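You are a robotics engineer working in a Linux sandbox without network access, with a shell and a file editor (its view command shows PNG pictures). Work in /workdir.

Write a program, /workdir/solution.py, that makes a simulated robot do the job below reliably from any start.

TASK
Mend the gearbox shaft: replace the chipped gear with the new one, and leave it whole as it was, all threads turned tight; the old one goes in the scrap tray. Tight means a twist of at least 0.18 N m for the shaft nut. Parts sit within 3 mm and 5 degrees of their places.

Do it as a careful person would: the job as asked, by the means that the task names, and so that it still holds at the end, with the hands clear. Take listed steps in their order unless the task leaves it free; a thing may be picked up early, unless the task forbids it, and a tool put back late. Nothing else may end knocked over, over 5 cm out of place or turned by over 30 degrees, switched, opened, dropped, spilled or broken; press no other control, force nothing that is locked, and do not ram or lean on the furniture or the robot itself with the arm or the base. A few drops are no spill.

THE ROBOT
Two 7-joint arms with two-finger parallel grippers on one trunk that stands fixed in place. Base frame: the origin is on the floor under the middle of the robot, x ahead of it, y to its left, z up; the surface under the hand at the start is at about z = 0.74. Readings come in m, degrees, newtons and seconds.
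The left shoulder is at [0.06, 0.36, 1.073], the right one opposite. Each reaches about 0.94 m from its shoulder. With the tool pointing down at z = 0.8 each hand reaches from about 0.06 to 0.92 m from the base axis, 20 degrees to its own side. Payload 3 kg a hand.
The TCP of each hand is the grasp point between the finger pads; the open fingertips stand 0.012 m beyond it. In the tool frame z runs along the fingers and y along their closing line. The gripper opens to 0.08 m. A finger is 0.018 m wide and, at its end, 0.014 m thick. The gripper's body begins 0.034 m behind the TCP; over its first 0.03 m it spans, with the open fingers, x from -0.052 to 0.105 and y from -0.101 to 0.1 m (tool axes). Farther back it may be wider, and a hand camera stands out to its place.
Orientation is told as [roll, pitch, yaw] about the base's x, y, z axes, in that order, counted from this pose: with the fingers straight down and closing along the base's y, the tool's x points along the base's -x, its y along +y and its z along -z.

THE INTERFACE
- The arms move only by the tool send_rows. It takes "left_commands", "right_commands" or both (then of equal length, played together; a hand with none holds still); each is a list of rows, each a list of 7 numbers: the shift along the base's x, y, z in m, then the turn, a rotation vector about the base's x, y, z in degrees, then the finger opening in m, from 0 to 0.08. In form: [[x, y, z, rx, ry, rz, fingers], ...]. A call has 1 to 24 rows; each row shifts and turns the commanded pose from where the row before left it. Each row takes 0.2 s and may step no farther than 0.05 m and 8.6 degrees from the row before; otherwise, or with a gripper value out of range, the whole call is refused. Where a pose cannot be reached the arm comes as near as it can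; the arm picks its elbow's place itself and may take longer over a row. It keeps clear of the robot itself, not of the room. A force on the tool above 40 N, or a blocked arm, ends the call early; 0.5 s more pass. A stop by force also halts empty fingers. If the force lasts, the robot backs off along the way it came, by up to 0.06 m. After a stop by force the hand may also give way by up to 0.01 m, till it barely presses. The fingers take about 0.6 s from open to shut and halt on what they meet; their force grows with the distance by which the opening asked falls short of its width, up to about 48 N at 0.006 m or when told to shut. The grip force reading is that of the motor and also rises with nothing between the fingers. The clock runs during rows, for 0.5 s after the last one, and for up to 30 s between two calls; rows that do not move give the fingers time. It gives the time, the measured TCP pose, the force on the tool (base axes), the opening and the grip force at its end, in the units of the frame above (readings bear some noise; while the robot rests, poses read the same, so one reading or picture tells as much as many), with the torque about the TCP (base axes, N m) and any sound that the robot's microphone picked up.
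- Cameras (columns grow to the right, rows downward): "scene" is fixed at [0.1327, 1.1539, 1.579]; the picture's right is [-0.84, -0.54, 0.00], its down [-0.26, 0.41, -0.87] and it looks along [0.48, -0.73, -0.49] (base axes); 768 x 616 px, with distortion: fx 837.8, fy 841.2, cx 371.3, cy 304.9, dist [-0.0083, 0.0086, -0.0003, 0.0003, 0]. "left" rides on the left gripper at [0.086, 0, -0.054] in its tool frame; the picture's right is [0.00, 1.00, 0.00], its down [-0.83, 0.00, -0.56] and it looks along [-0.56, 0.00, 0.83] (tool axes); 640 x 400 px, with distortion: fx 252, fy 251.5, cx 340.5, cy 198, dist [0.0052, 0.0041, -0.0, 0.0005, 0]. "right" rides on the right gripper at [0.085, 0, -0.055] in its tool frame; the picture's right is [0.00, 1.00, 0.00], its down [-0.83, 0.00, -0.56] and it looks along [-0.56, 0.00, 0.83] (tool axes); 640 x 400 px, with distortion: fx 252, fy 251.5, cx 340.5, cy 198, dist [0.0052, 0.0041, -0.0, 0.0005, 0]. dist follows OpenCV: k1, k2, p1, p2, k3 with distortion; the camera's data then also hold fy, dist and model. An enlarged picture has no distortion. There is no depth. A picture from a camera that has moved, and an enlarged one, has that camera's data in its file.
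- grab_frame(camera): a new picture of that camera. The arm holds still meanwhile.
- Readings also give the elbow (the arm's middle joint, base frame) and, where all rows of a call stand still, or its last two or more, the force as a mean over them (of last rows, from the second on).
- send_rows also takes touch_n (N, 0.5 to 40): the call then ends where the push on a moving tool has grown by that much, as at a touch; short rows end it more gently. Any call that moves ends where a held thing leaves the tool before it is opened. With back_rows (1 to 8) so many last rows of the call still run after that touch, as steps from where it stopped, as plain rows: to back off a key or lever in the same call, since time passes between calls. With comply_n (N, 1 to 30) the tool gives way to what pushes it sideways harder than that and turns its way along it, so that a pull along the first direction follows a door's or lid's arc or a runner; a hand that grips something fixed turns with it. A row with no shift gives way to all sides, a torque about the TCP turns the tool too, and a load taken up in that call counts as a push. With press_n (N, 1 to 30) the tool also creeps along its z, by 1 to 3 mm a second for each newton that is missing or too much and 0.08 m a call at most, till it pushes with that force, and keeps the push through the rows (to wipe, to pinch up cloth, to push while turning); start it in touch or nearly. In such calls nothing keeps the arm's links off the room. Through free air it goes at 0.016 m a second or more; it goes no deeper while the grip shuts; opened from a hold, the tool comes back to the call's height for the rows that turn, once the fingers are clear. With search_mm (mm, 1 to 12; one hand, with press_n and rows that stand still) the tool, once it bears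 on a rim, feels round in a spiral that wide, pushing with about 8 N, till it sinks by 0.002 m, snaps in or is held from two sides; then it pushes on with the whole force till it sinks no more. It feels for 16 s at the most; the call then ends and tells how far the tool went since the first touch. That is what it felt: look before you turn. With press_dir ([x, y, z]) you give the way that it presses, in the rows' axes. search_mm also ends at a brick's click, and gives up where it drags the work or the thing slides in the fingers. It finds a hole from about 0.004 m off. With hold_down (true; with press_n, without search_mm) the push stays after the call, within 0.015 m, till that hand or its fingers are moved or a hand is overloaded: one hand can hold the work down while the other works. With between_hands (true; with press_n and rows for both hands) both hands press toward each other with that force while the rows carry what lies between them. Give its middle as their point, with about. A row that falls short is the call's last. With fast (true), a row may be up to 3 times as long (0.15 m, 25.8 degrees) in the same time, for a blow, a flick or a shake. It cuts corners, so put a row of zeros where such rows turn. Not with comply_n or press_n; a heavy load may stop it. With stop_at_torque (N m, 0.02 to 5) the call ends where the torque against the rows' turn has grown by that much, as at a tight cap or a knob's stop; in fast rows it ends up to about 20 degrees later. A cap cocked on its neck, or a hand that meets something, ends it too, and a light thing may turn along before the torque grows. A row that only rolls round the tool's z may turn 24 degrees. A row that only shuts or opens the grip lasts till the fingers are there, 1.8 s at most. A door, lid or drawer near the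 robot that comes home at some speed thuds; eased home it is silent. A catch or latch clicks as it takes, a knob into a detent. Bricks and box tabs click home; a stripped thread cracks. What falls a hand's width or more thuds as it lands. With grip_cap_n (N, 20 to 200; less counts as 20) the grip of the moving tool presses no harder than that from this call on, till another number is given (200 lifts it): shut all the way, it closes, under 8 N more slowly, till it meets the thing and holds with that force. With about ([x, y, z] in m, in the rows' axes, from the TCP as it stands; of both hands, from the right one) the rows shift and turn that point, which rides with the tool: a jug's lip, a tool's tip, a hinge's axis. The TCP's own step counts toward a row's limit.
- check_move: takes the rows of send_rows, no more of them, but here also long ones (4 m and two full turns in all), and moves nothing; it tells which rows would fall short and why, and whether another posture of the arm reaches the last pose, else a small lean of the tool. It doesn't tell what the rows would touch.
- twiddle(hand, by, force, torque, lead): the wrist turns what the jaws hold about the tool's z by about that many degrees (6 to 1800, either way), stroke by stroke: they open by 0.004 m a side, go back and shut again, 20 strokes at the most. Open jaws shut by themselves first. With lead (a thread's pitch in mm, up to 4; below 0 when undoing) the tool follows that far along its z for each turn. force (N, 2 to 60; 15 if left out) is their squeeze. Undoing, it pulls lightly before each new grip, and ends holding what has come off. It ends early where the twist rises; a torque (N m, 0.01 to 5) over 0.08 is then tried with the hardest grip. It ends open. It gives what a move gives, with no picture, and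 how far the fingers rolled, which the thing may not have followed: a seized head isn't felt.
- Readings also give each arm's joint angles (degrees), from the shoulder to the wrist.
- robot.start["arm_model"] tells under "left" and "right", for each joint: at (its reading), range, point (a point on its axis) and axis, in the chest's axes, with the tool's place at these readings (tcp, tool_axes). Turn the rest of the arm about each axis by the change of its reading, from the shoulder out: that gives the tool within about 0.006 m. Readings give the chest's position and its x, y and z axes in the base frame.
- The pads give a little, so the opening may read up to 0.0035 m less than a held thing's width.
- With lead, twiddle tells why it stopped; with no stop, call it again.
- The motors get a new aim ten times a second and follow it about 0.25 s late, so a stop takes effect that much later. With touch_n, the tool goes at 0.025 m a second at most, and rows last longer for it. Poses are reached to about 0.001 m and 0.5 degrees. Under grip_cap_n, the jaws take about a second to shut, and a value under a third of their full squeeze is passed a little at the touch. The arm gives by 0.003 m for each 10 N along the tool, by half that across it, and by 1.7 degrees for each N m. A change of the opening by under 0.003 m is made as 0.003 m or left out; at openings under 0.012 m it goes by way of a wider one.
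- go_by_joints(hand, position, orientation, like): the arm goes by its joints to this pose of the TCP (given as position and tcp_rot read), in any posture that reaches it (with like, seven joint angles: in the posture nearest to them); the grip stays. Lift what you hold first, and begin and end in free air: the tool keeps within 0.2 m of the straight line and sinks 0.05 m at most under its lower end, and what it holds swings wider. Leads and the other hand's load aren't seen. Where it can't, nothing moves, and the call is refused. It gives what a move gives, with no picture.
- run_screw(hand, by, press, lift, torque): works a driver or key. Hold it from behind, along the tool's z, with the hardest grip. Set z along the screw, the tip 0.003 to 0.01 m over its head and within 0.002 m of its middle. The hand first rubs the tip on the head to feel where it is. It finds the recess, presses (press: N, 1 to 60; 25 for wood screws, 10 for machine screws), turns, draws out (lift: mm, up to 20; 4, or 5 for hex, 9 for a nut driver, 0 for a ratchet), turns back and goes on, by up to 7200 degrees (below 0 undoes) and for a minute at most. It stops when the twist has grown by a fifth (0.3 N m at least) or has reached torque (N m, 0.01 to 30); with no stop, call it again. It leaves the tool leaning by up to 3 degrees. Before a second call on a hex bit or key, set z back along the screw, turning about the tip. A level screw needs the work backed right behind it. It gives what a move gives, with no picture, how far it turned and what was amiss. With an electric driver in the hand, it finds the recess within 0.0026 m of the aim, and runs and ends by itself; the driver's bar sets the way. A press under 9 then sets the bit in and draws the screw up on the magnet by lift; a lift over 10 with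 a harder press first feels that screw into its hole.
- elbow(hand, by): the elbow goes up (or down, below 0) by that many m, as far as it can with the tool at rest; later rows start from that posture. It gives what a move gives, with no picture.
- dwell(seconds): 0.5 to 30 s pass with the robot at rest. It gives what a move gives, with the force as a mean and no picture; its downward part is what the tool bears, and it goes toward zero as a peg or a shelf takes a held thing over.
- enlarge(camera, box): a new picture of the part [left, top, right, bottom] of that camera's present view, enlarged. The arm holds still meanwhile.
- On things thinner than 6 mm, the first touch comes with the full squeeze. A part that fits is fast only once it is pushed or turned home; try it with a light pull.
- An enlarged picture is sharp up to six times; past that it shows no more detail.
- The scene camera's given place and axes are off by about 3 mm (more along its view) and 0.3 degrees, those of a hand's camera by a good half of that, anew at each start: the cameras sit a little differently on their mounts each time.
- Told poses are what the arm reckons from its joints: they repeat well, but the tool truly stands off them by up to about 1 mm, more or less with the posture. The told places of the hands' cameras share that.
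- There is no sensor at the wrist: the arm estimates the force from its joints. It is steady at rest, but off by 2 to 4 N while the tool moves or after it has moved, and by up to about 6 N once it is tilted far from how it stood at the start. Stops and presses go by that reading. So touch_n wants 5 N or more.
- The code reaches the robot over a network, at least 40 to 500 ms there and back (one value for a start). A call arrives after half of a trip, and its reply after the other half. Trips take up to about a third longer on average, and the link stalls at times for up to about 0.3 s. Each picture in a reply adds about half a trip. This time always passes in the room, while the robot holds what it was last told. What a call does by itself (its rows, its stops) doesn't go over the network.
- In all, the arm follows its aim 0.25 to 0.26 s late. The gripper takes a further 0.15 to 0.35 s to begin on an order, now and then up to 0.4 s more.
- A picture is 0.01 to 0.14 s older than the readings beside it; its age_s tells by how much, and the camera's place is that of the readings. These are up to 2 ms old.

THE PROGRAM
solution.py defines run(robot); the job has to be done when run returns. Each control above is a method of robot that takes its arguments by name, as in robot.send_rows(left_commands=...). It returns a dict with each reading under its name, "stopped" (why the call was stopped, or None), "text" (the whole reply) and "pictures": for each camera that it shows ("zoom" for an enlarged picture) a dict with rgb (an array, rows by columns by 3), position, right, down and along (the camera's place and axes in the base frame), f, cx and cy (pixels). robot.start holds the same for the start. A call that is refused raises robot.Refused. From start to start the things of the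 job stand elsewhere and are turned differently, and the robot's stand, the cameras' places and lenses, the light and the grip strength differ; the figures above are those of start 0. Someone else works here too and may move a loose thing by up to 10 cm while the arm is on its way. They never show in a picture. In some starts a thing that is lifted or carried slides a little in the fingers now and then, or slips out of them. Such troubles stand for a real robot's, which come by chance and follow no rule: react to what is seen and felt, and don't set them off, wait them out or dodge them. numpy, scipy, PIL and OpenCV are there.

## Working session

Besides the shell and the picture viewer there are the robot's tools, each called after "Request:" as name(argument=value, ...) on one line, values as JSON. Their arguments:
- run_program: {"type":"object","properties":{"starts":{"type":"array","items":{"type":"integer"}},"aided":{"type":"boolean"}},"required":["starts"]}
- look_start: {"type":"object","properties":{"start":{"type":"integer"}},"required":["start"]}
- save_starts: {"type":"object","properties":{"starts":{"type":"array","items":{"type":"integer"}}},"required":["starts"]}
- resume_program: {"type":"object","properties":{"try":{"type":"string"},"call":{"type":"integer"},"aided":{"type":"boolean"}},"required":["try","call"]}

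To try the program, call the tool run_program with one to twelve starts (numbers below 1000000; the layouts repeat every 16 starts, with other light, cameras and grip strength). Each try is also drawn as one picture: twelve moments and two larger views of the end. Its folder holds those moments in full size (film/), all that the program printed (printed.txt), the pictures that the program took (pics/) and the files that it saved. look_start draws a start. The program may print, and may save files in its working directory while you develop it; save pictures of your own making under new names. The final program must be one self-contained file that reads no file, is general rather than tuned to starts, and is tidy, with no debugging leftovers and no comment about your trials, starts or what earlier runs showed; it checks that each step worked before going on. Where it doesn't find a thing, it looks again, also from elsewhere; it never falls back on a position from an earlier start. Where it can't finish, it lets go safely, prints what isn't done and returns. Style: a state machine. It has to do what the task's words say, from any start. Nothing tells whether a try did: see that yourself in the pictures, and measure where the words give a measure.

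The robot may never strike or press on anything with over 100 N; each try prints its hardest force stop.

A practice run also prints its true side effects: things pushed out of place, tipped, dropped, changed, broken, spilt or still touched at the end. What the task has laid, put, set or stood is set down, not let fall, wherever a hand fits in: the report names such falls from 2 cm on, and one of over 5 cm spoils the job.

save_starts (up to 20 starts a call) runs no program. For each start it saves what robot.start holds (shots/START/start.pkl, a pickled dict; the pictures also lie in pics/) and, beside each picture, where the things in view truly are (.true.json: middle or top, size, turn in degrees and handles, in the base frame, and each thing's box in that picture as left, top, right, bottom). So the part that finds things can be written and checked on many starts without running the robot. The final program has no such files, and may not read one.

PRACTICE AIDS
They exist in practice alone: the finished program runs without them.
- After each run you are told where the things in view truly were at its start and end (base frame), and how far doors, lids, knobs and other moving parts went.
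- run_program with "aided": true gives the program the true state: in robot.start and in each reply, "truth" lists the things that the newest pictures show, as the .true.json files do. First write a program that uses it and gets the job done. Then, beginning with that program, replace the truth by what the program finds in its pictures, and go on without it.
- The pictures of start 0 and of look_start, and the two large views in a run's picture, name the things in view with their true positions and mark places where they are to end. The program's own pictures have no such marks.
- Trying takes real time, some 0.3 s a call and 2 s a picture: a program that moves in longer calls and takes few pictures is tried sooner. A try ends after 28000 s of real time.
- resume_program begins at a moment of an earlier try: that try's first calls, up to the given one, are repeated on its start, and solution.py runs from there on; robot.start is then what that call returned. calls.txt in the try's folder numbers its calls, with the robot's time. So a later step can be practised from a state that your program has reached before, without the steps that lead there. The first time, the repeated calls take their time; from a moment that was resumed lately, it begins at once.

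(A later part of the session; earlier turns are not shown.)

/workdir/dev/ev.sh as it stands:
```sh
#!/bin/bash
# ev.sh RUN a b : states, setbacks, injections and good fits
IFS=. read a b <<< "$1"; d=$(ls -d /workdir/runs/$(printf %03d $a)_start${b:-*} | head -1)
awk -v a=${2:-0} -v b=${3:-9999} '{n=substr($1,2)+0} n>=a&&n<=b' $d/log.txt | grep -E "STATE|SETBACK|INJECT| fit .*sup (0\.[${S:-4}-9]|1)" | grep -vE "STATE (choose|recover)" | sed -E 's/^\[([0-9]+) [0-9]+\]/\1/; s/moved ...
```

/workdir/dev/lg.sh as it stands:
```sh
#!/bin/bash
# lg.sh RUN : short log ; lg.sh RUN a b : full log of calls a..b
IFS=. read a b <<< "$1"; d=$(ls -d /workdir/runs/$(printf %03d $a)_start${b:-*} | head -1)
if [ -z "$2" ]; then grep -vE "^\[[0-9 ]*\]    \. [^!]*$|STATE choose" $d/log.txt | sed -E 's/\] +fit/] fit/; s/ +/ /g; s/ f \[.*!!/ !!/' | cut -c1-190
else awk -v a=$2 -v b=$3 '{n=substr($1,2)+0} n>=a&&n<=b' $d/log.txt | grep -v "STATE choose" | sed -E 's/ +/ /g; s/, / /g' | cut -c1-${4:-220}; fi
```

Request:
run_program(starts=[31001,31002,31003,31004,31005,31006,31007,31008,31009,31010,31011,31012])

```text
start 31001: the program ran to its end; ended at 594 s after 322 calls; force stops 0; side effects: none; picture: runs/038_start31001/film.png
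truly, at the start (base frame, m): large gear middle [0.77, -0.03, 0.778], turned -90.0 degrees; brass synchro ring middle [0.77, -0.03, 0.785], turned -90.0 degrees; synchro hub middle [0.77, -0.03, 0.795], turned -90.0 degrees; brass synchro ring middle [0.77, -0.03, 0.805], turned -90.0 degrees; new gear middle [0.858, -0.064, 0.751], turned -120.0 degrees; black spacer middle [0.77, -0.03, 0.831], turned -90.0 degrees; small gear middle [0.77, -0.03, 0.849], turned -90.0 degrees; brass synchro ring middle [0.77, -0.03, 0.856], turned -90.0 degrees; synchro hub middle [0.77, -0.03, 0.866], turned -90.0 degrees; ball bearing middle [0.77, -0.03, 0.88], turned -90.0 degrees; shaft nut middle [0.77, -0.03, 0.895], turned -90.0 degrees; chipped gear middle [0.77, -0.03, 0.813], turned -90.0 degrees; scrap tray top [0.655, -0.175, 0.744], turned -115.0 degrees; scrap tray middle [0.655, -0.175, 0.755], turned -115.0 degrees
truly, at the end (base frame, m): large gear middle [0.77, -0.03, 0.778], turned -90.0 degrees; brass synchro ring middle [0.77, -0.03, 0.785], turned -90.0 degrees; synchro hub middle [0.77, -0.03, 0.795], turned -90.0 degrees; brass synchro ring middle [0.77, -0.03, 0.805], turned -90.0 degrees; new gear middle [0.77, -0.03, 0.813], turned -127.0 degrees; black spacer middle [0.77, -0.03, 0.831], turned -75.0 degrees; small gear middle [0.77, -0.03, 0.849], turned -65.0 degrees; brass synchro ring middle [0.77, -0.03, 0.856], turned -65.0 degrees; synchro hub middle [0.77, -0.03, 0.866], turned -89.0 degrees; ball bearing middle [0.77, -0.03, 0.88], turned -50.0 degrees; shaft nut middle [0.77, -0.03, 0.895], turned -100.0 degrees; chipped gear middle [0.654, -0.176, 0.755], turned -102.0 degrees; scrap tray top [0.655, -0.175, 0.744], turned -115.0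 degrees; leaflet middle [0.902, 0.291, 0.873], turned -95.0 degrees; scrap tray middle [0.655, -0.175, 0.755], turned -115.0 degrees
truly, parts that move: bottom left locker door turns from 0 (shut) to 105 (open) degrees: 0 at the start, 0 to 0 on the way, 0 at the end
slide_on: the synchro hub is not in the fingers
Done
calls 322 sim 594 real 525

start 31002: the program ran to its end; ended at 1038 s after 463 calls; force stops 4, the hardest at 40 N; side effects: none; picture: runs/038_start31002/film.png
truly, at the start (base frame, m): large gear middle [0.77, 0.17, 0.778], turned -90.0 degrees; brass synchro ring middle [0.77, 0.17, 0.785], turned -90.0 degrees; synchro hub middle [0.77, 0.17, 0.795], turned -90.0 degrees; brass synchro ring middle [0.77, 0.17, 0.805], turned -90.0 degrees; new gear middle [0.665, 0.041, 0.751], turned -10.0 degrees; black spacer middle [0.77, 0.17, 0.831], turned -90.0 degrees; small gear middle [0.77, 0.17, 0.849], turned -90.0 degrees; brass synchro ring middle [0.77, 0.17, 0.856], turned -90.0 degrees; synchro hub middle [0.77, 0.17, 0.866], turned -90.0 degrees; ball bearing middle [0.77, 0.17, 0.88], turned -90.0 degrees; shaft nut middle [0.77, 0.17, 0.895], turned -90.0 degrees; chipped gear middle [0.77, 0.17, 0.813], turned -90.0 degrees; scrap tray top [0.82, -0.13, 0.744], turned -90.0 degrees; scrap tray middle [0.82, -0.13, 0.755], turned -90.0 degrees
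truly, at the end (base frame, m): large gear middle [0.77, 0.17, 0.778], turned -90.0 degrees; brass synchro ring middle [0.77, 0.17, 0.785], turned -90.0 degrees; synchro hub middle [0.77, 0.17, 0.795], turned -90.0 degrees; brass synchro ring middle [0.77, 0.17, 0.805], turned -90.0 degrees; new gear middle [0.665, 0.041, 0.751], turned -10.0 degrees; black spacer middle [0.635, 0.235, 0.747], turned -87.0 degrees; small gear middle [0.649, 0.341, 0.751], turned -77.0 degrees; brass synchro ring middle [0.649, 0.341, 0.758], turned -77.0 degrees; synchro hub middle [0.728, 0.547, 0.749], turned -46.0 degrees; ball bearing middle [0.725, 0.415, 0.747], turned -70.0 degrees; shaft nut middle [0.62, 0.445, 0.746], turned 74.0 degrees; chipped gear middle [0.598, 0.122, 0.751], turned -128.0 degrees; scrap tray top [0.82, -0.13, 0.744], turned -90.0 degrees; top left locker door middle [0.804, -0.651, 1.357], turned to 0.0 degrees (shut 0.0, open 105.0); leaflet middle [0.911, 0.539, 0.873], turned -92.0 degrees
truly, parts that move: top left locker door turns from 0 (shut) to 105 (open) degrees: 0 at the start, 0 to 0 on the way, 0 at the end
park: the synchro hub is not in the fingers
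Not done: the shaft nut is not in its place; the ball bearing is not in its place; the synchro hub is not in its place; the small gear is not in its place; the spacer is not in its place; the new gear is not in its place; the chipped gear is not seen in the scrap tray; the nut has not been tightened
calls 463 sim 1038 real 728

start 31003: the program ran to its end; ended at 617 s after 319 calls; force stops 0; side effects: none; picture: runs/038_start31003/film.png
truly, at the start (base frame, m): large gear middle [0.77, 0.17, 0.778], turned -90.0 degrees; synchro hub middle [0.77, 0.17, 0.795], turned -90.0 degrees; brass synchro ring middle [0.77, 0.17, 0.805], turned -90.0 degrees; new gear middle [0.8, 0.017, 0.751], turned 116.0 degrees; black spacer middle [0.77, 0.17, 0.831], turned -90.0 degrees; small gear middle [0.77, 0.17, 0.849], turned -90.0 degrees; synchro hub middle [0.77, 0.17, 0.866], turned -90.0 degrees; ball bearing middle [0.77, 0.17, 0.88], turned -90.0 degrees; shaft nut middle [0.77, 0.17, 0.895], turned -90.0 degrees; chipped gear middle [0.77, 0.17, 0.813], turned -90.0 degrees; scrap tray top [0.82, -0.13, 0.744], turned -90.0 degrees
truly, at the end (base frame, m): large gear middle [0.77, 0.17, 0.778], turned -90.0 degrees; synchro hub middle [0.77, 0.17, 0.795], turned -90.0 degrees; brass synchro ring middle [0.77, 0.17, 0.805], turned -90.0 degrees; new gear middle [0.77, 0.17, 0.813], turned 150.0 degrees; black spacer middle [0.77, 0.17, 0.831], turned -86.0 degrees; small gear middle [0.77, 0.17, 0.849], turned -85.0 degrees; brass synchro ring middle [0.77, 0.17, 0.856], turned -85.0 degrees; synchro hub middle [0.77, 0.17, 0.866], turned -90.0 degrees; ball bearing middle [0.77, 0.17, 0.88], turned -85.0 degrees; shaft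 nut middle [0.77, 0.17, 0.895], turned -130.0 degrees; chipped gear middle [0.822, -0.132, 0.755], turned -147.0 degrees; scrap tray top [0.82, -0.13, 0.744], turned -90.0 degrees; leaflet middle [0.896, 0.508, 0.873], turned -102.0 degrees; top left locker door middle [0.804, -0.651, 1.357], turned to 0.0 degrees (shut 0.0, open 105.0)
truly, parts that move: top left locker door turns from 0 (shut) to 105 (open) degrees: 0 at the start, 0 to 0 on the way, 0 at the end
fetch: the new gear is not where it was
Done
calls 319 sim 617 real 531

start 31004: the program ran to its end; ended at 654 s after 314 calls; force stops 0; side effects: none; picture: runs/038_start31004/film.png
truly, at the start (base frame, m): large gear middle [0.77, 0.17, 0.778], turned -90.0 degrees; synchro hub middle [0.77, 0.17, 0.795], turned -90.0 degrees; brass synchro ring middle [0.77, 0.17, 0.805], turned -90.0 degrees; new gear middle [0.727, 0.014, 0.751], turned -82.0 degrees; black spacer middle [0.77, 0.17, 0.831], turned -90.0 degrees; small gear middle [0.77, 0.17, 0.849], turned -90.0 degrees; synchro hub middle [0.77, 0.17, 0.866], turned -90.0 degrees; ball bearing middle [0.77, 0.17, 0.88], turned -90.0 degrees; shaft nut middle [0.77, 0.17, 0.895], turned -90.0 degrees; chipped gear middle [0.77, 0.17, 0.813], turned -90.0 degrees; scrap tray top [0.82, -0.13, 0.744], turned -90.0 degrees
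truly, at the end (base frame, m): large gear middle [0.77, 0.17, 0.778], turned -90.0 degrees; synchro hub middle [0.77, 0.17, 0.795], turned -90.0 degrees; brass synchro ring middle [0.77, 0.17, 0.805], turned -90.0 degrees; new gear middle [0.77, 0.17, 0.813], turned -64.0 degrees; black spacer middle [0.77, 0.17, 0.831], turned -85.0 degrees; small gear middle [0.77, 0.17, 0.849], turned -84.0 degrees; brass synchro ring middle [0.77, 0.17, 0.856], turned -84.0 degrees; synchro hub middle [0.77, 0.17, 0.866], turned -90.0 degrees; ball bearing middle [0.77, 0.17, 0.88], turned -80.0 degrees; shaft nut middle [0.77, 0.17, 0.895], turned -70.0 degrees; chipped gear middle [0.819, -0.13, 0.755], turned -138.0 degrees; scrap tray top [0.82, -0.13, 0.744], turned -90.0 degrees; top left locker door middle [0.804, -0.651, 1.357], turned to 0.0 degrees (shut 0.0, open 105.0)
truly, parts that move: top left locker door turns from 0 (shut) to 105 (open) degrees: 0 at the start, 0 to 0 on the way, 0 at the end
Done
calls 314 sim 654 real 528

start 31005: the program ran to its end; ended at 745 s after 397 calls; force stops 0; side effects: none; picture: runs/038_start31005/film.png
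truly, at the start (base frame, m): large gear middle [0.77, 0.17, 0.778], turned -90.0 degrees; synchro hub middle [0.77, 0.17, 0.795], turned -90.0 degrees; brass synchro ring middle [0.77, 0.17, 0.805], turned -90.0 degrees; new gear middle [0.864, 0.095, 0.751], turned 8.0 degrees; black spacer middle [0.77, 0.17, 0.831], turned -90.0 degrees; small gear middle [0.77, 0.17, 0.849], turned -90.0 degrees; synchro hub middle [0.77, 0.17, 0.866], turned -90.0 degrees; ball bearing middle [0.77, 0.17, 0.88], turned -90.0 degrees; shaft nut middle [0.77, 0.17, 0.895], turned -90.0 degrees; chipped gear middle [0.77, 0.17, 0.813], turned -90.0 degrees; scrap tray top [0.82, -0.13, 0.744], turned -90.0 degrees
truly, at the end (base frame, m): large gear middle [0.77, 0.17, 0.778], turned -90.0 degrees; synchro hub middle [0.77, 0.17, 0.795], turned -90.0 degrees; brass synchro ring middle [0.77, 0.17, 0.805], turned -90.0 degrees; new gear middle [0.77, 0.17, 0.813], turned -23.0 degrees; black spacer middle [0.77, 0.17, 0.831], turned -85.0 degrees; small gear middle [0.77, 0.17, 0.849], turned -84.0 degrees; brass synchro ring middle [0.77, 0.17, 0.856], turned -84.0 degrees; synchro hub middle [0.77, 0.17, 0.866], turned -90.0 degrees; ball bearing middle [0.77, 0.17, 0.88], turned -99.0 degrees; shaft nut middle [0.77, 0.17, 0.895], turned -70.0 degrees; chipped gear middle [0.82, -0.13, 0.755], turned -139.0 degrees; scrap tray top [0.82, -0.13, 0.744], turned -90.0 degrees; leaflet middle [0.923, 0.468, 0.873], turned -78.0 degrees; top left locker door middle [0.804, -0.651, 1.357], turned to 0.0 degrees (shut 0.0, open 105.0)
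truly, parts that move: top left locker door turns from 0 (shut) to 105 (open) degrees: 0 at the start, 0 to 0 on the way, 0 at the end
scrap: the chipped gear is not in the fingers
slide_on: the synchro hub is not in the fingers
Done
calls 397 sim 745 real 590

start 31006: the program ran to its end; ended at 609 s after 315 calls; force stops 0; side effects: none; picture: runs/038_start31006/film.png
truly, at the start (base frame, m): large gear middle [0.82, 0.12, 0.778], turned -90.0 degrees; brass synchro ring middle [0.82, 0.12, 0.785], turned -90.0 degrees; synchro hub middle [0.82, 0.12, 0.795], turned -90.0 degrees; brass synchro ring middle [0.82, 0.12, 0.805], turned -90.0 degrees; new gear middle [0.682, -0.118, 0.751], turned 41.0 degrees; black spacer middle [0.82, 0.12, 0.831], turned -90.0 degrees; small gear middle [0.82, 0.12, 0.849], turned -90.0 degrees; brass synchro ring middle [0.82, 0.12, 0.856], turned -90.0 degrees; synchro hub middle [0.82, 0.12, 0.866], turned -90.0 degrees; ball bearing middle [0.82, 0.12, 0.88], turned -90.0 degrees; shaft nut middle [0.82, 0.12, 0.895], turned -90.0 degrees; chipped gear middle [0.82, 0.12, 0.813], turned -90.0 degrees; scrap tray top [0.825, -0.081, 0.744], turned -96.0 degrees
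truly, at the end (base frame, m): 
slide_on: the new gear is not in the fingers
slide_on: the shaft nut is not in the fingers
Done
calls 315 sim 609 real 525

start 31007: the program ran to its end; ended at 603 s after 310 calls; force stops 0; side effects: none; picture: runs/038_start31007/film.png
truly, at the start (base frame, m): large gear middle [0.77, 0.17, 0.778], turned -90.0 degrees; brass synchro ring middle [0.77, 0.17, 0.785], turned -90.0 degrees; synchro hub middle [0.77, 0.17, 0.795], turned -90.0 degrees; brass synchro ring middle [0.77, 0.17, 0.805], turned -90.0 degrees; new gear middle [0.825, 0.054, 0.751], turned -41.0 degrees; black spacer middle [0.77, 0.17, 0.831], turned -90.0 degrees; small gear middle [0.77, 0.17, 0.849], turned -90.0 degrees; brass synchro ring middle [0.77, 0.17, 0.856], turned -90.0 degrees; synchro hub middle [0.77, 0.17, 0.866], turned -90.0 degrees; ball bearing middle [0.77, 0.17, 0.88], turned -90.0 degrees; shaft nut middle [0.77, 0.17, 0.895], turned -90.0 degrees; chipped gear middle [0.77, 0.17, 0.813], turned -90.0 degrees; scrap tray top [0.82, -0.13, 0.744], turned -90.0 degrees; scrap tray middle [0.82, -0.13, 0.755], turned -90.0 degrees
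truly, at the end (base frame, m): large gear middle [0.77, 0.17, 0.778], turned -90.0 degrees; brass synchro ring middle [0.77, 0.17, 0.785], turned -90.0 degrees; synchro hub middle [0.77, 0.17, 0.795], turned -90.0 degrees; brass synchro ring middle [0.77, 0.17, 0.805], turned -90.0 degrees; new gear middle [0.77, 0.17, 0.813], turned -56.0 degrees; black spacer middle [0.77, 0.17, 0.831], turned -86.0 degrees; small gear middle [0.77, 0.17, 0.849], turned -85.0 degrees; brass synchro ring middle [0.77, 0.17, 0.856], turned -85.0 degrees; synchro hub middle [0.77, 0.17, 0.866], turned -90.0 degrees; ball bearing middle [0.77, 0.17, 0.88], turned -84.0 degrees; shaft nut middle [0.77, 0.17, 0.895], turned -70.0 degrees; chipped gear middle [0.821, -0.132, 0.755], turned -146.0 degrees; scrap tray top [0.82, -0.13, 0.744], turned -90.0 degrees; leaflet middle [0.986, 0.333, 0.873], turned -87.0 degrees
fetch: the synchro hub is not where it was
Done
calls 310 sim 603 real 518

start 31008: the program ran to its end; ended at 562 s after 302 calls; force stops 0; side effects: none; picture: runs/038_start31008/film.png
truly, at the start (base frame, m): large gear middle [0.77, 0.17, 0.778], turned -90.0 degrees; synchro hub middle [0.77, 0.17, 0.795], turned -90.0 degrees; brass synchro ring middle [0.77, 0.17, 0.805], turned -90.0 degrees; new gear middle [0.766, 0.011, 0.751], turned -121.0 degrees; black spacer middle [0.77, 0.17, 0.831], turned -90.0 degrees; small gear middle [0.77, 0.17, 0.849], turned -90.0 degrees; synchro hub middle [0.77, 0.17, 0.866], turned -90.0 degrees; ball bearing middle [0.77, 0.17, 0.88], turned -90.0 degrees; shaft nut middle [0.77, 0.17, 0.895], turned -90.0 degrees; chipped gear middle [0.77, 0.17, 0.813], turned -90.0 degrees;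 scrap tray top [0.82, -0.13, 0.744], turned -90.0 degrees
truly, at the end (base frame, m): large gear middle [0.77, 0.17, 0.778], turned -90.0 degrees; synchro hub middle [0.77, 0.17, 0.795], turned -90.0 degrees; brass synchro ring middle [0.77, 0.17, 0.805], turned -90.0 degrees; new gear middle [0.77, 0.17, 0.813], turned -86.0 degrees; black spacer middle [0.77, 0.17, 0.831], turned -85.0 degrees; small gear middle [0.77, 0.17, 0.849], turned -75.0 degrees; brass synchro ring middle [0.77, 0.17, 0.856], turned -75.0 degrees; synchro hub middle [0.77, 0.17, 0.866], turned -90.0 degrees; ball bearing middle [0.77, 0.17, 0.88], turned -80.0 degrees; shaft nut middle [0.77, 0.17, 0.895], turned -70.0 degrees; chipped gear middle [0.821, -0.132, 0.755], turned -140.0 degrees; scrap tray top [0.82, -0.13, 0.744], turned -90.0 degrees; leaflet middle [0.95, 0.354, 0.873], turned -92.0 degrees
truly, parts that move: top left locker door turns from 0 (shut) to 105 (open) degrees: 0 at the start, 0 to 0 on the way, 0 at the end
Done
calls 302 sim 562 real 483

start 31009: the program ran to its end; ended at 601 s after 328 calls; force stops 0; side effects: none; picture: runs/038_start31009/film.png
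truly, at the start (base frame, m): large gear middle [0.77, 0.17, 0.778], turned -90.0 degrees; synchro hub middle [0.77, 0.17, 0.795], turned -90.0 degrees; brass synchro ring middle [0.77, 0.17, 0.805], turned -90.0 degrees; new gear middle [0.767, 0.023, 0.751], turned -68.0 degrees; black spacer middle [0.77, 0.17, 0.831], turned -90.0 degrees; small gear middle [0.77, 0.17, 0.849], turned -90.0 degrees; synchro hub middle [0.77, 0.17, 0.866], turned -90.0 degrees; ball bearing middle [0.77, 0.17, 0.88], turned -90.0 degrees; shaft nut middle [0.77, 0.17, 0.895], turned -90.0 degrees; chipped gear middle [0.77, 0.17, 0.813], turned -90.0 degrees; scrap tray top [0.82, -0.13, 0.744], turned -90.0 degrees
truly, at the end (base frame, m): large gear middle [0.77, 0.17, 0.778], turned -90.0 degrees; synchro hub middle [0.77, 0.17, 0.795], turned -90.0 degrees; brass synchro ring middle [0.77, 0.17, 0.805], turned -90.0 degrees; new gear middle [0.77, 0.17, 0.813], turned -55.0 degrees; black spacer middle [0.77, 0.17, 0.831], turned -86.0 degrees; small gear middle [0.77, 0.17, 0.849], turned -84.0 degrees; brass synchro ring middle [0.77, 0.169, 0.856], turned -84.0 degrees; synchro hub middle [0.77, 0.17, 0.866], turned -90.0 degrees; ball bearing middle [0.77, 0.17, 0.88], turned -85.0 degrees; shaft nut middle [0.77, 0.17, 0.895], turned -70.0 degrees; chipped gear middle [0.82, -0.13, 0.755], turned -138.0 degrees; scrap tray top [0.82, -0.13, 0.744], turned -90.0 degrees; top left locker door middle [0.804, -0.651, 1.357], turned to 0.0 degrees (shut 0.0, open 105.0); leaflet middle [0.977, 0.503, 0.873], turned -80.0 degrees
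truly, parts that move: top left locker door turns from 0 (shut) to 105 (open) degrees: 0 at the start, 0 to 0 on the way, 0 at the end
fetch: the shaft nut is not where it was
Done
calls 328 sim 601 real 520

start 31010: the program ran to its end; ended at 697 s after 321 calls; force stops 0; side effects: none; picture: runs/038_start31010/film.png
truly, at the start (base frame, m): large gear middle [0.77, 0.17, 0.778], turned -90.0 degrees; synchro hub middle [0.77, 0.17, 0.795], turned -90.0 degrees; brass synchro ring middle [0.77, 0.17, 0.805], turned -90.0 degrees; new gear middle [0.628, 0.014, 0.751], turned -79.0 degrees; black spacer middle [0.77, 0.17, 0.831], turned -90.0 degrees; small gear middle [0.77, 0.17, 0.849], turned -90.0 degrees; synchro hub middle [0.77, 0.17, 0.866], turned -90.0 degrees; ball bearing middle [0.77, 0.17, 0.88], turned -90.0 degrees; shaft nut middle [0.77, 0.17, 0.895], turned -90.0 degrees; chipped gear middle [0.77, 0.17, 0.813], turned -90.0 degrees; scrap tray top [0.82, -0.13, 0.744], turned -90.0 degrees; scrap tray middle [0.82, -0.13, 0.755], turned -90.0 degrees; leaflet middle [0.924, 0.465, 0.873], turned -109.0 degrees
truly, at the end (base frame, m): large gear middle [0.77, 0.17, 0.778], turned -90.0 degrees; synchro hub middle [0.77, 0.17, 0.795], turned -90.0 degrees; brass synchro ring middle [0.77, 0.17, 0.805], turned -90.0 degrees; new gear middle [0.77, 0.17, 0.813], turned -57.0 degrees; black spacer middle [0.77, 0.17, 0.831], turned -86.0 degrees; small gear middle [0.77, 0.17, 0.849], turned -75.0 degrees; brass synchro ring middle [0.77, 0.17, 0.856], turned -75.0 degrees; synchro hub middle [0.77, 0.17, 0.866], turned -90.0 degrees; ball bearing middle [0.77, 0.17, 0.88], turned -85.0 degrees;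 shaft nut middle [0.77, 0.17, 0.895], turned -70.0 degrees; chipped gear middle [0.819, -0.13, 0.755], turned -131.0 degrees; scrap tray top [0.82, -0.13, 0.744], turned -90.0 degrees; leaflet middle [0.924, 0.465, 0.873], turned -109.0 degrees
truly, parts that move: top left locker door turns from 0 (shut) to 105 (open) degrees: 0 at the start, 0 to 0 on the way, 0 at the end
slide_on: the spacer is not in the fingers
Done
calls 321 sim 697 real 571

start 31011: the program ran to its end; ended at 636 s after 345 calls; force stops 0; side effects: none; picture: runs/038_start31011/film.png
truly, at the start (base frame, m): large gear middle [0.77, 0.17, 0.778], turned -90.0 degrees; brass synchro ring middle [0.77, 0.17, 0.785], turned -90.0 degrees; synchro hub middle [0.77, 0.17, 0.795], turned -90.0 degrees; brass synchro ring middle [0.77, 0.17, 0.805], turned -90.0 degrees; new gear middle [0.875, 0.119, 0.751], turned -6.0 degrees; black spacer middle [0.77, 0.17, 0.831], turned -90.0 degrees; small gear middle [0.77, 0.17, 0.849], turned -90.0 degrees; brass synchro ring middle [0.77, 0.17, 0.856], turned -90.0 degrees; synchro hub middle [0.77, 0.17, 0.866], turned -90.0 degrees; ball bearing middle [0.77, 0.17, 0.88], turned -90.0 degrees; shaft nut middle [0.77, 0.17, 0.895], turned -90.0 degrees; chipped gear middle [0.77, 0.17, 0.813], turned -90.0 degrees; scrap tray top [0.82, -0.13, 0.744], turned -90.0 degrees
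truly, at the end (base frame, m): large gear middle [0.77, 0.17, 0.778], turned -90.0 degrees; brass synchro ring middle [0.77, 0.17, 0.785], turned -90.0 degrees; synchro hub middle [0.77, 0.17, 0.795], turned -90.0 degrees; brass synchro ring middle [0.77, 0.17, 0.805], turned -90.0 degrees; new gear middle [0.77, 0.17, 0.813], turned 20.0 degrees; black spacer middle [0.77, 0.17, 0.831], turned -86.0 degrees; small gear middle [0.77, 0.17, 0.849], turned -83.0 degrees; brass synchro ring middle [0.77, 0.17, 0.856], turned -84.0 degrees; synchro hub middle [0.77, 0.17, 0.866], turned -90.0 degrees; ball bearing middle [0.77, 0.17, 0.88], turned -84.0 degrees; shaft nut middle [0.77, 0.17, 0.895], turned -70.0 degrees; chipped gear middle [0.823, -0.132, 0.755], turned -145.0 degrees; scrap tray top [0.82, -0.13, 0.744], turned -90.0 degrees; top left locker door middle [0.804, -0.651, 1.357], turned to 0.0 degrees (shut 0.0, open 105.0); leaflet middle [1.021, 0.469, 0.873], turned -99.0 degrees
truly, parts that move: top left locker door turns from 0 (shut) to 105 (open) degrees: 0 at the start, 0 to 0 on the way, 0 at the end
Done
calls 345 sim 636 real 552

start 31012: the program ran to its end; ended at 618 s after 312 calls; force stops 0; side effects: none; picture: runs/038_start31012/film.png
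truly, at the start (base frame, m): large gear middle [0.77, 0.17, 0.778], turned -90.0 degrees; brass synchro ring middle [0.77, 0.17, 0.785], turned -90.0 degrees; synchro hub middle [0.77, 0.17, 0.795], turned -90.0 degrees; brass synchro ring middle [0.77, 0.17, 0.805], turned -90.0 degrees; new gear middle [0.68, -0.079, 0.751], turned -157.0 degrees; black spacer middle [0.77, 0.17, 0.831], turned -90.0 degrees; small gear middle [0.77, 0.17, 0.849], turned -90.0 degrees; brass synchro ring middle [0.77, 0.17, 0.856], turned -90.0 degrees; synchro hub middle [0.77, 0.17, 0.866], turned -90.0 degrees; ball bearing middle [0.77, 0.17, 0.88], turned -90.0 degrees; shaft nut middle [0.77, 0.17, 0.895], turned -90.0 degrees; chipped gear middle [0.77, 0.17, 0.813], turned -90.0 degrees; scrap tray top [0.82, -0.13, 0.744], turned -90.0 degrees
truly, at the end (base frame, m): large gear middle [0.77, 0.17, 0.778], turned -90.0 degrees; brass synchro ring middle [0.77, 0.17, 0.785], turned -90.0 degrees; synchro hub middle [0.77, 0.17, 0.795], turned -90.0 degrees; brass synchro ring middle [0.77, 0.17, 0.805], turned -90.0 degrees; new gear middle [0.77, 0.17, 0.813], turned -131.0 degrees; black spacer middle [0.77, 0.17, 0.831], turned -85.0 degrees; small gear middle [0.77, 0.17, 0.849], turned -84.0 degrees; brass synchro ring middle [0.77, 0.17, 0.856], turned -84.0 degrees; synchro hub middle [0.77, 0.17, 0.866], turned -90.0 degrees; ball bearing middle [0.77, 0.17, 0.88], turned -80.0 degrees; shaft nut middle [0.77, 0.17, 0.895], turned -10.0 degrees; chipped gear middle [0.821, -0.133, 0.755], turned -136.0 degrees; scrap tray top [0.82, -0.13, 0.744], turned -90.0 degrees; top left locker door middle [0.804, -0.651, 1.357], turned to 0.0 degrees (shut 0.0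, open 105.0); leaflet middle [0.983, 0.445, 0.873], turned -74.0 degrees
truly, parts that move: top left locker door turns from 0 (shut) to 105 (open) degrees: 0 at the start, 0 to 0 on the way, 0 at the end
Done
calls 312 sim 618 real 523
```

```bash
cd /workdir; S=9 dev/ev.sh 38.31002 100 230 | grep -v fit | tr '\n' ';'; echo; n=$(grep -m1 "STATE fetch chipped" runs/038_start31002/log.txt | sed -E 's/^\[([0-9]+).*/\1/'); dev/lg.sh 38.31002 $n $((n+26)) 400 | sed -E 's/q \[[^]]*\]//; s/tz [-0-9.]+//; s/moved \[[^]]*\]//; s/lean 0.0//; s/chipped gear//' | grep -vE "sup 0\.[0-2]" | cut -c1-160
```

```text
106 park synchro hub;111 SETBACK the synchro hub is not in the fingers;113 search synchro hub;116 pull_off small gear;122 park small gear;127 pull_off spacer;133 park spacer;138 pull_off chipped gear;144 scrap chipped gear;149 fetch chipped gear;153 drag chipped gear;162 search chipped gear;165 fetch chipped gear;169 drag chipped gear;177 search chipped gear;180 fetch chipped gear;184 drag chipped gear;192 search chipped gear;195 fetch chipped gear;199 drag chipped gear;208 search chipped gear;211 fetch chipped gear;215 drag chipped gear;224 search chipped gear;227 fetch chipped gear;
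[149 288] . l 6 d [ -0. 0. 178.2] 0.0 p [0.6015 0.1293 0.9396] f [0.7 0.7 -1.1]  o 0.08 0.0 
[149 288] STATE fetch 
[150 291] . l 10 d [ 85.6 286.7 160. ] 38.0 p [0.6869 0.4152 1.0998] f [0.4 -2.6 -1.6]  o 0.08 0.0 
[151 295] . r 17 d [ -82.6 544.7 -160. ] 52.0 p [0.6052 0.1298 0.941 ] f [-0.1 1.1 -0.2]  o 0.08 0.1 
[152 297] . r 6 d [ 0. 0. -141.4] 0.0 p [0.6047 0.1308 0.7988] f [0.1 1.2 0.5]  o 0.08 0.1 
[153 297] fit #23  [0.6063 0.1298 0.7649]  yaw 1.6  sup 0.45/0.27 
[153 297] fit #23  [0.6063 0.1298 0.7649]  yaw 1.6  sup 0.45/0.27 
[153 297] fit #23  [0.6053 0.1303 0.7639]  yaw 3.2  sup 0.46/0.34 
[153 297] fit #23  [0.6052 0.1304 0.7638]  yaw 3.2  sup 0.51/0.36 
[153 297] fit #23  [0.603 0.1295 0.7613]  yaw 9.6  sup 0.38/0.21 
[153 297] fit #23  [0.603 0.1295 0.7613]  yaw 9.6  sup 0.38/0.21 
[153 297] fit #23  [0.6047 0.129 0.7633]  yaw 8.0  sup 0.42/0.23 
[153 297] fit #23  [0.6029 0.1294 0.7612]  yaw 9.6  sup 0.37/0.16 
[153 297] STATE drag 
[154 301] . r 5 d [ 0. 0. 141.4] 0.0 p [0.6047 0.1297 0.9403] f [0.0 1.5 -0.6]  o 0.08 0.1 
[155 305] . r 17 d [ 82.6 -544.7 160. ] -52.0 p [ 0.687 -0.4145 1.0996] f [-0.5 1.2 -0.9]  o 0.08 0.1 
[156 308] . l 9 d [ -89.4 -238.6 -160. ] -33.0 p [0.598 0.1776 0.9394] f [-0.2 -1.4 -0.5]  o 0.08 0.0 
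[157 310] . l 5 d [ 0. 0. -104.7] 0.0 p [0.5978 0.1777 0.8356] f [0.1 -1.2 -0.7]  o 0.08 0.0 
[158 311] . l 1 d [ 0.4 -1.1 0. ] 0.0 p [0.5985 0.1769 0.8359] f [0.2 -0.9 -0.8]  o 0.08 0.0 
[159 316] . l 21 d [ 0. 0. -61.3] 0.0 p [0.598 0.1765 0.7749] f [-0.7 0.3 -1.1]  o 0.08 0.0  !! stopped in row 21 (left hand): the force on the tool passed its 
[160 318] . l 10 d [47. 17.1 0. ] 0.0 p [0.6449 0.1935 0.775 ] f [0.1 -0.8 -1.1]  o 0.08 0.0 
[161 319] . l 1 d [-2.3 -0.9 0. ] 0.0 p [0.6427 0.1925 0.7752] f [1.1 0.3 -1.2]  o 0.08 0.1 
[162 322] . l 5 d [ 0. 0. 165.1] 0.0 p [0.6426 0.191 0.9391] f [-0.4 -1.1 -1.0]  o 0.08 0.0 
[162 322] STATE search 
[163 323] . l 6 d [ 22.3 -66.5 120. ] -28.0 p [0.6646 0.1252 1.0596] f [-0.3 -0.2 -2.4]  o 0.08 0.1 
[164 323] fit #24  [0.6066 0.1303 0.7597]  yaw 11.2  sup 0.76/0.62 
[165 323] fit #25  [0.6059 0.1304 0.7588]  yaw 11.2  sup 0.80/0.70 
[165 323] fit #25  [0.6059 0.1304 0.7588]  yaw 11.2  sup 0.80/0.70 
[165 323] fit #25  [0.6061 0.1304 0.7595]  yaw 9.6  sup 0.82/0.70 
[165 323] fit #25  [0.6059 0.1304 0.7588]  yaw 11.2  sup 0.80/0.70 
[165 323] fit #25  [0.6082 0.13 0.7667]  yaw 6.4  sup 0.59/0.25 
[165 323] fit #25  [0.6084 0.13 0.7673]  yaw 6.4  sup 0.60/0.27 
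[165 323] fit #25  [0.6159 0.1289 0.7926]  yaw 1.6  sup 0.56/0.23 
[165 323] fit #25  [0.6083 0.13 0.7671]  yaw 6.4  sup 0.59/0.25 
[165 323] STATE fetch 
[166 329] . l 10 d [ 22.7 288.8 40. ] 61.0 p [0.6875 0.4138 1.0997] f [-0.9 -1.2 -1.5]  o 0.08 0.0 
[167 333] . r 17 d [ -80.7 545. -160. ] 52.0 p [0.6058 0.1302 0.9394] f [-1.0 0.6 0.5]  o 0.08 0.0 
[168 335] . r 6 d [ 0. 0. -141.4] 0.0 p [0.6062 0.13 0.7989] f [-0.6 1.9 -0.3]  o 0.08 0.0 
[169 335] fit #26  [0.6075 0.1301 0.7653]  yaw 1.6  sup 0.42/0.23 
[169 335] fit #26  [0.6075 0.1301 0.7653]  yaw 1.6  sup 0.42/0.23 
[169 335] fit #26  [0.608 0.1303 0.7657]  yaw 1.6  sup 0.38/0.27 
[169 335] fit #26  [0.6067 0.1304 0.7644]  yaw 3.2  sup 0.44/0.36 
[169 335] fit #26  [0.6047 0.1293 0.7625]  yaw 9.6  sup 0.38/0.20 
[169 335] fit #26  [0.6047 0.1293 0.7625]  yaw 9.6  sup 0.38/0.20 
[169 335] fit #26  [0.6046 0.1292 0.7623]  yaw 9.6  sup 0.39/0.20 
[169 335] fit #26  [0.6029 0.1291 0.7606]  yaw 0.0  sup 0.39/0.16 
[169 335] STATE drag 
[170 339] . r 5 d [ 0. 0. 141.4] 0.0 p [0.6062 0.1301 0.9398] f [-1.2 1.6 -1.5]  o 0.08 0.1 
[171 343] . r 17 d [ 80.7 -545. 160. ] -52.0 p [ 0.6866 -0.4153 1.0996] f [-0.7 1.7 0.6]  o 0.08 0.2 
[172 346] . l 9 d [ -88.4 -238.6 -160. ] -33.0 p [0.5993 0.1762 0.9398] f [-0.8 -0.6 -1.0]  o 0.08 0.0 
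[173 348] . l 5 d [ 0. 0. -104.7] 0.0 p [0.5993 0.1762 0.8351] f [-0.5 0.5 -0.2]  o 0.08 0.0 
[174 353] . l 21 d [ 0. 0. -61.] 0.0 p [0.5994 0.1755 0.7748] f [-0.9 -0.3 -0.3]  o 0.08 0.2  !! stopped in row 21 (left hand): the force on the tool passed its
[175 355] . l 10 d [47. 17.1 0. ] 0.0 p [0.6468 0.1932 0.775 ] f [-1.5 -0.1 -0.1]  o 0.08 0.0 
```

```bash
cd /workdir && S=6 dev/ev.sh 38.31006 150 320 | awk '!s[$1 $2 $3]++' | cut -c1-90
```

```text
153 fit #24 [0.8224 -0.0779 0.7632] sup 0.62/0.38 
153 fetch new gear
157 fit #25 [0.682 -0.1179 0.7623] sup 0.91/0.82 
160 slide_on new gear
161 SETBACK the new gear is not in the fingers
163 search new gear
170 fit #28 [0.6762 -0.1339 0.7595] sup 0.89/0.79 
170 fetch new gear
173 fit #29 [0.6757 -0.1334 0.7621] sup 0.92/0.84 
176 slide_on new gear
179 fit #30 [0.82 0.1197 0.9314] sup 0.98/0.96 
184 fetch spacer
187 fit #31 [0.6801 0.176 0.7526] sup 0.78/0.57 
190 slide_on spacer
193 fit #32 [0.8194 0.1206 0.9227] sup 0.89/0.86 
198 fetch small gear
201 fit #33 [0.8151 0.2958 0.7617] sup 0.95/0.89 
205 slide_on small gear
208 fit #34 [0.8199 0.1199 0.9308] sup 0.84/0.68 
213 fetch synchro hub
216 fit #35 [0.8453 0.4006 0.7573] sup 0.88/0.84 
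219 slide_on synchro hub
222 fit #36 [0.8195 0.1201 0.9263] sup 0.90/0.84 
226 fetch ball bearing
229 fit #37 [0.6653 0.2806 0.7543] sup 1.00/1.00 
232 slide_on ball bearing
235 fit #38 [0.8197 0.1196 0.9243] sup 1.00/1.00 
239 press ball bearing
244 fit #39 [0.8209 0.1203 0.8869] sup 1.00/1.00 
244 fetch shaft nut
251 slide_on shaft nut
252 SETBACK the shaft nut is not in the fingers
254 search shaft nut
257 fit #42 [0.7516 0.3393 0.7525] sup 0.87/0.73 
257 fetch shaft nut
260 fit #43 [0.7508 0.3384 0.7524] sup 0.80/0.71 
264 slide_on shaft nut
268 fit #44 [0.8201 0.1208 0.9219] sup 0.86/0.84 
272 screw shaft nut
314 fit #45 [0.8203 0.1201 0.9016] sup 0.89/0.84 
314 finish shaft nut
```

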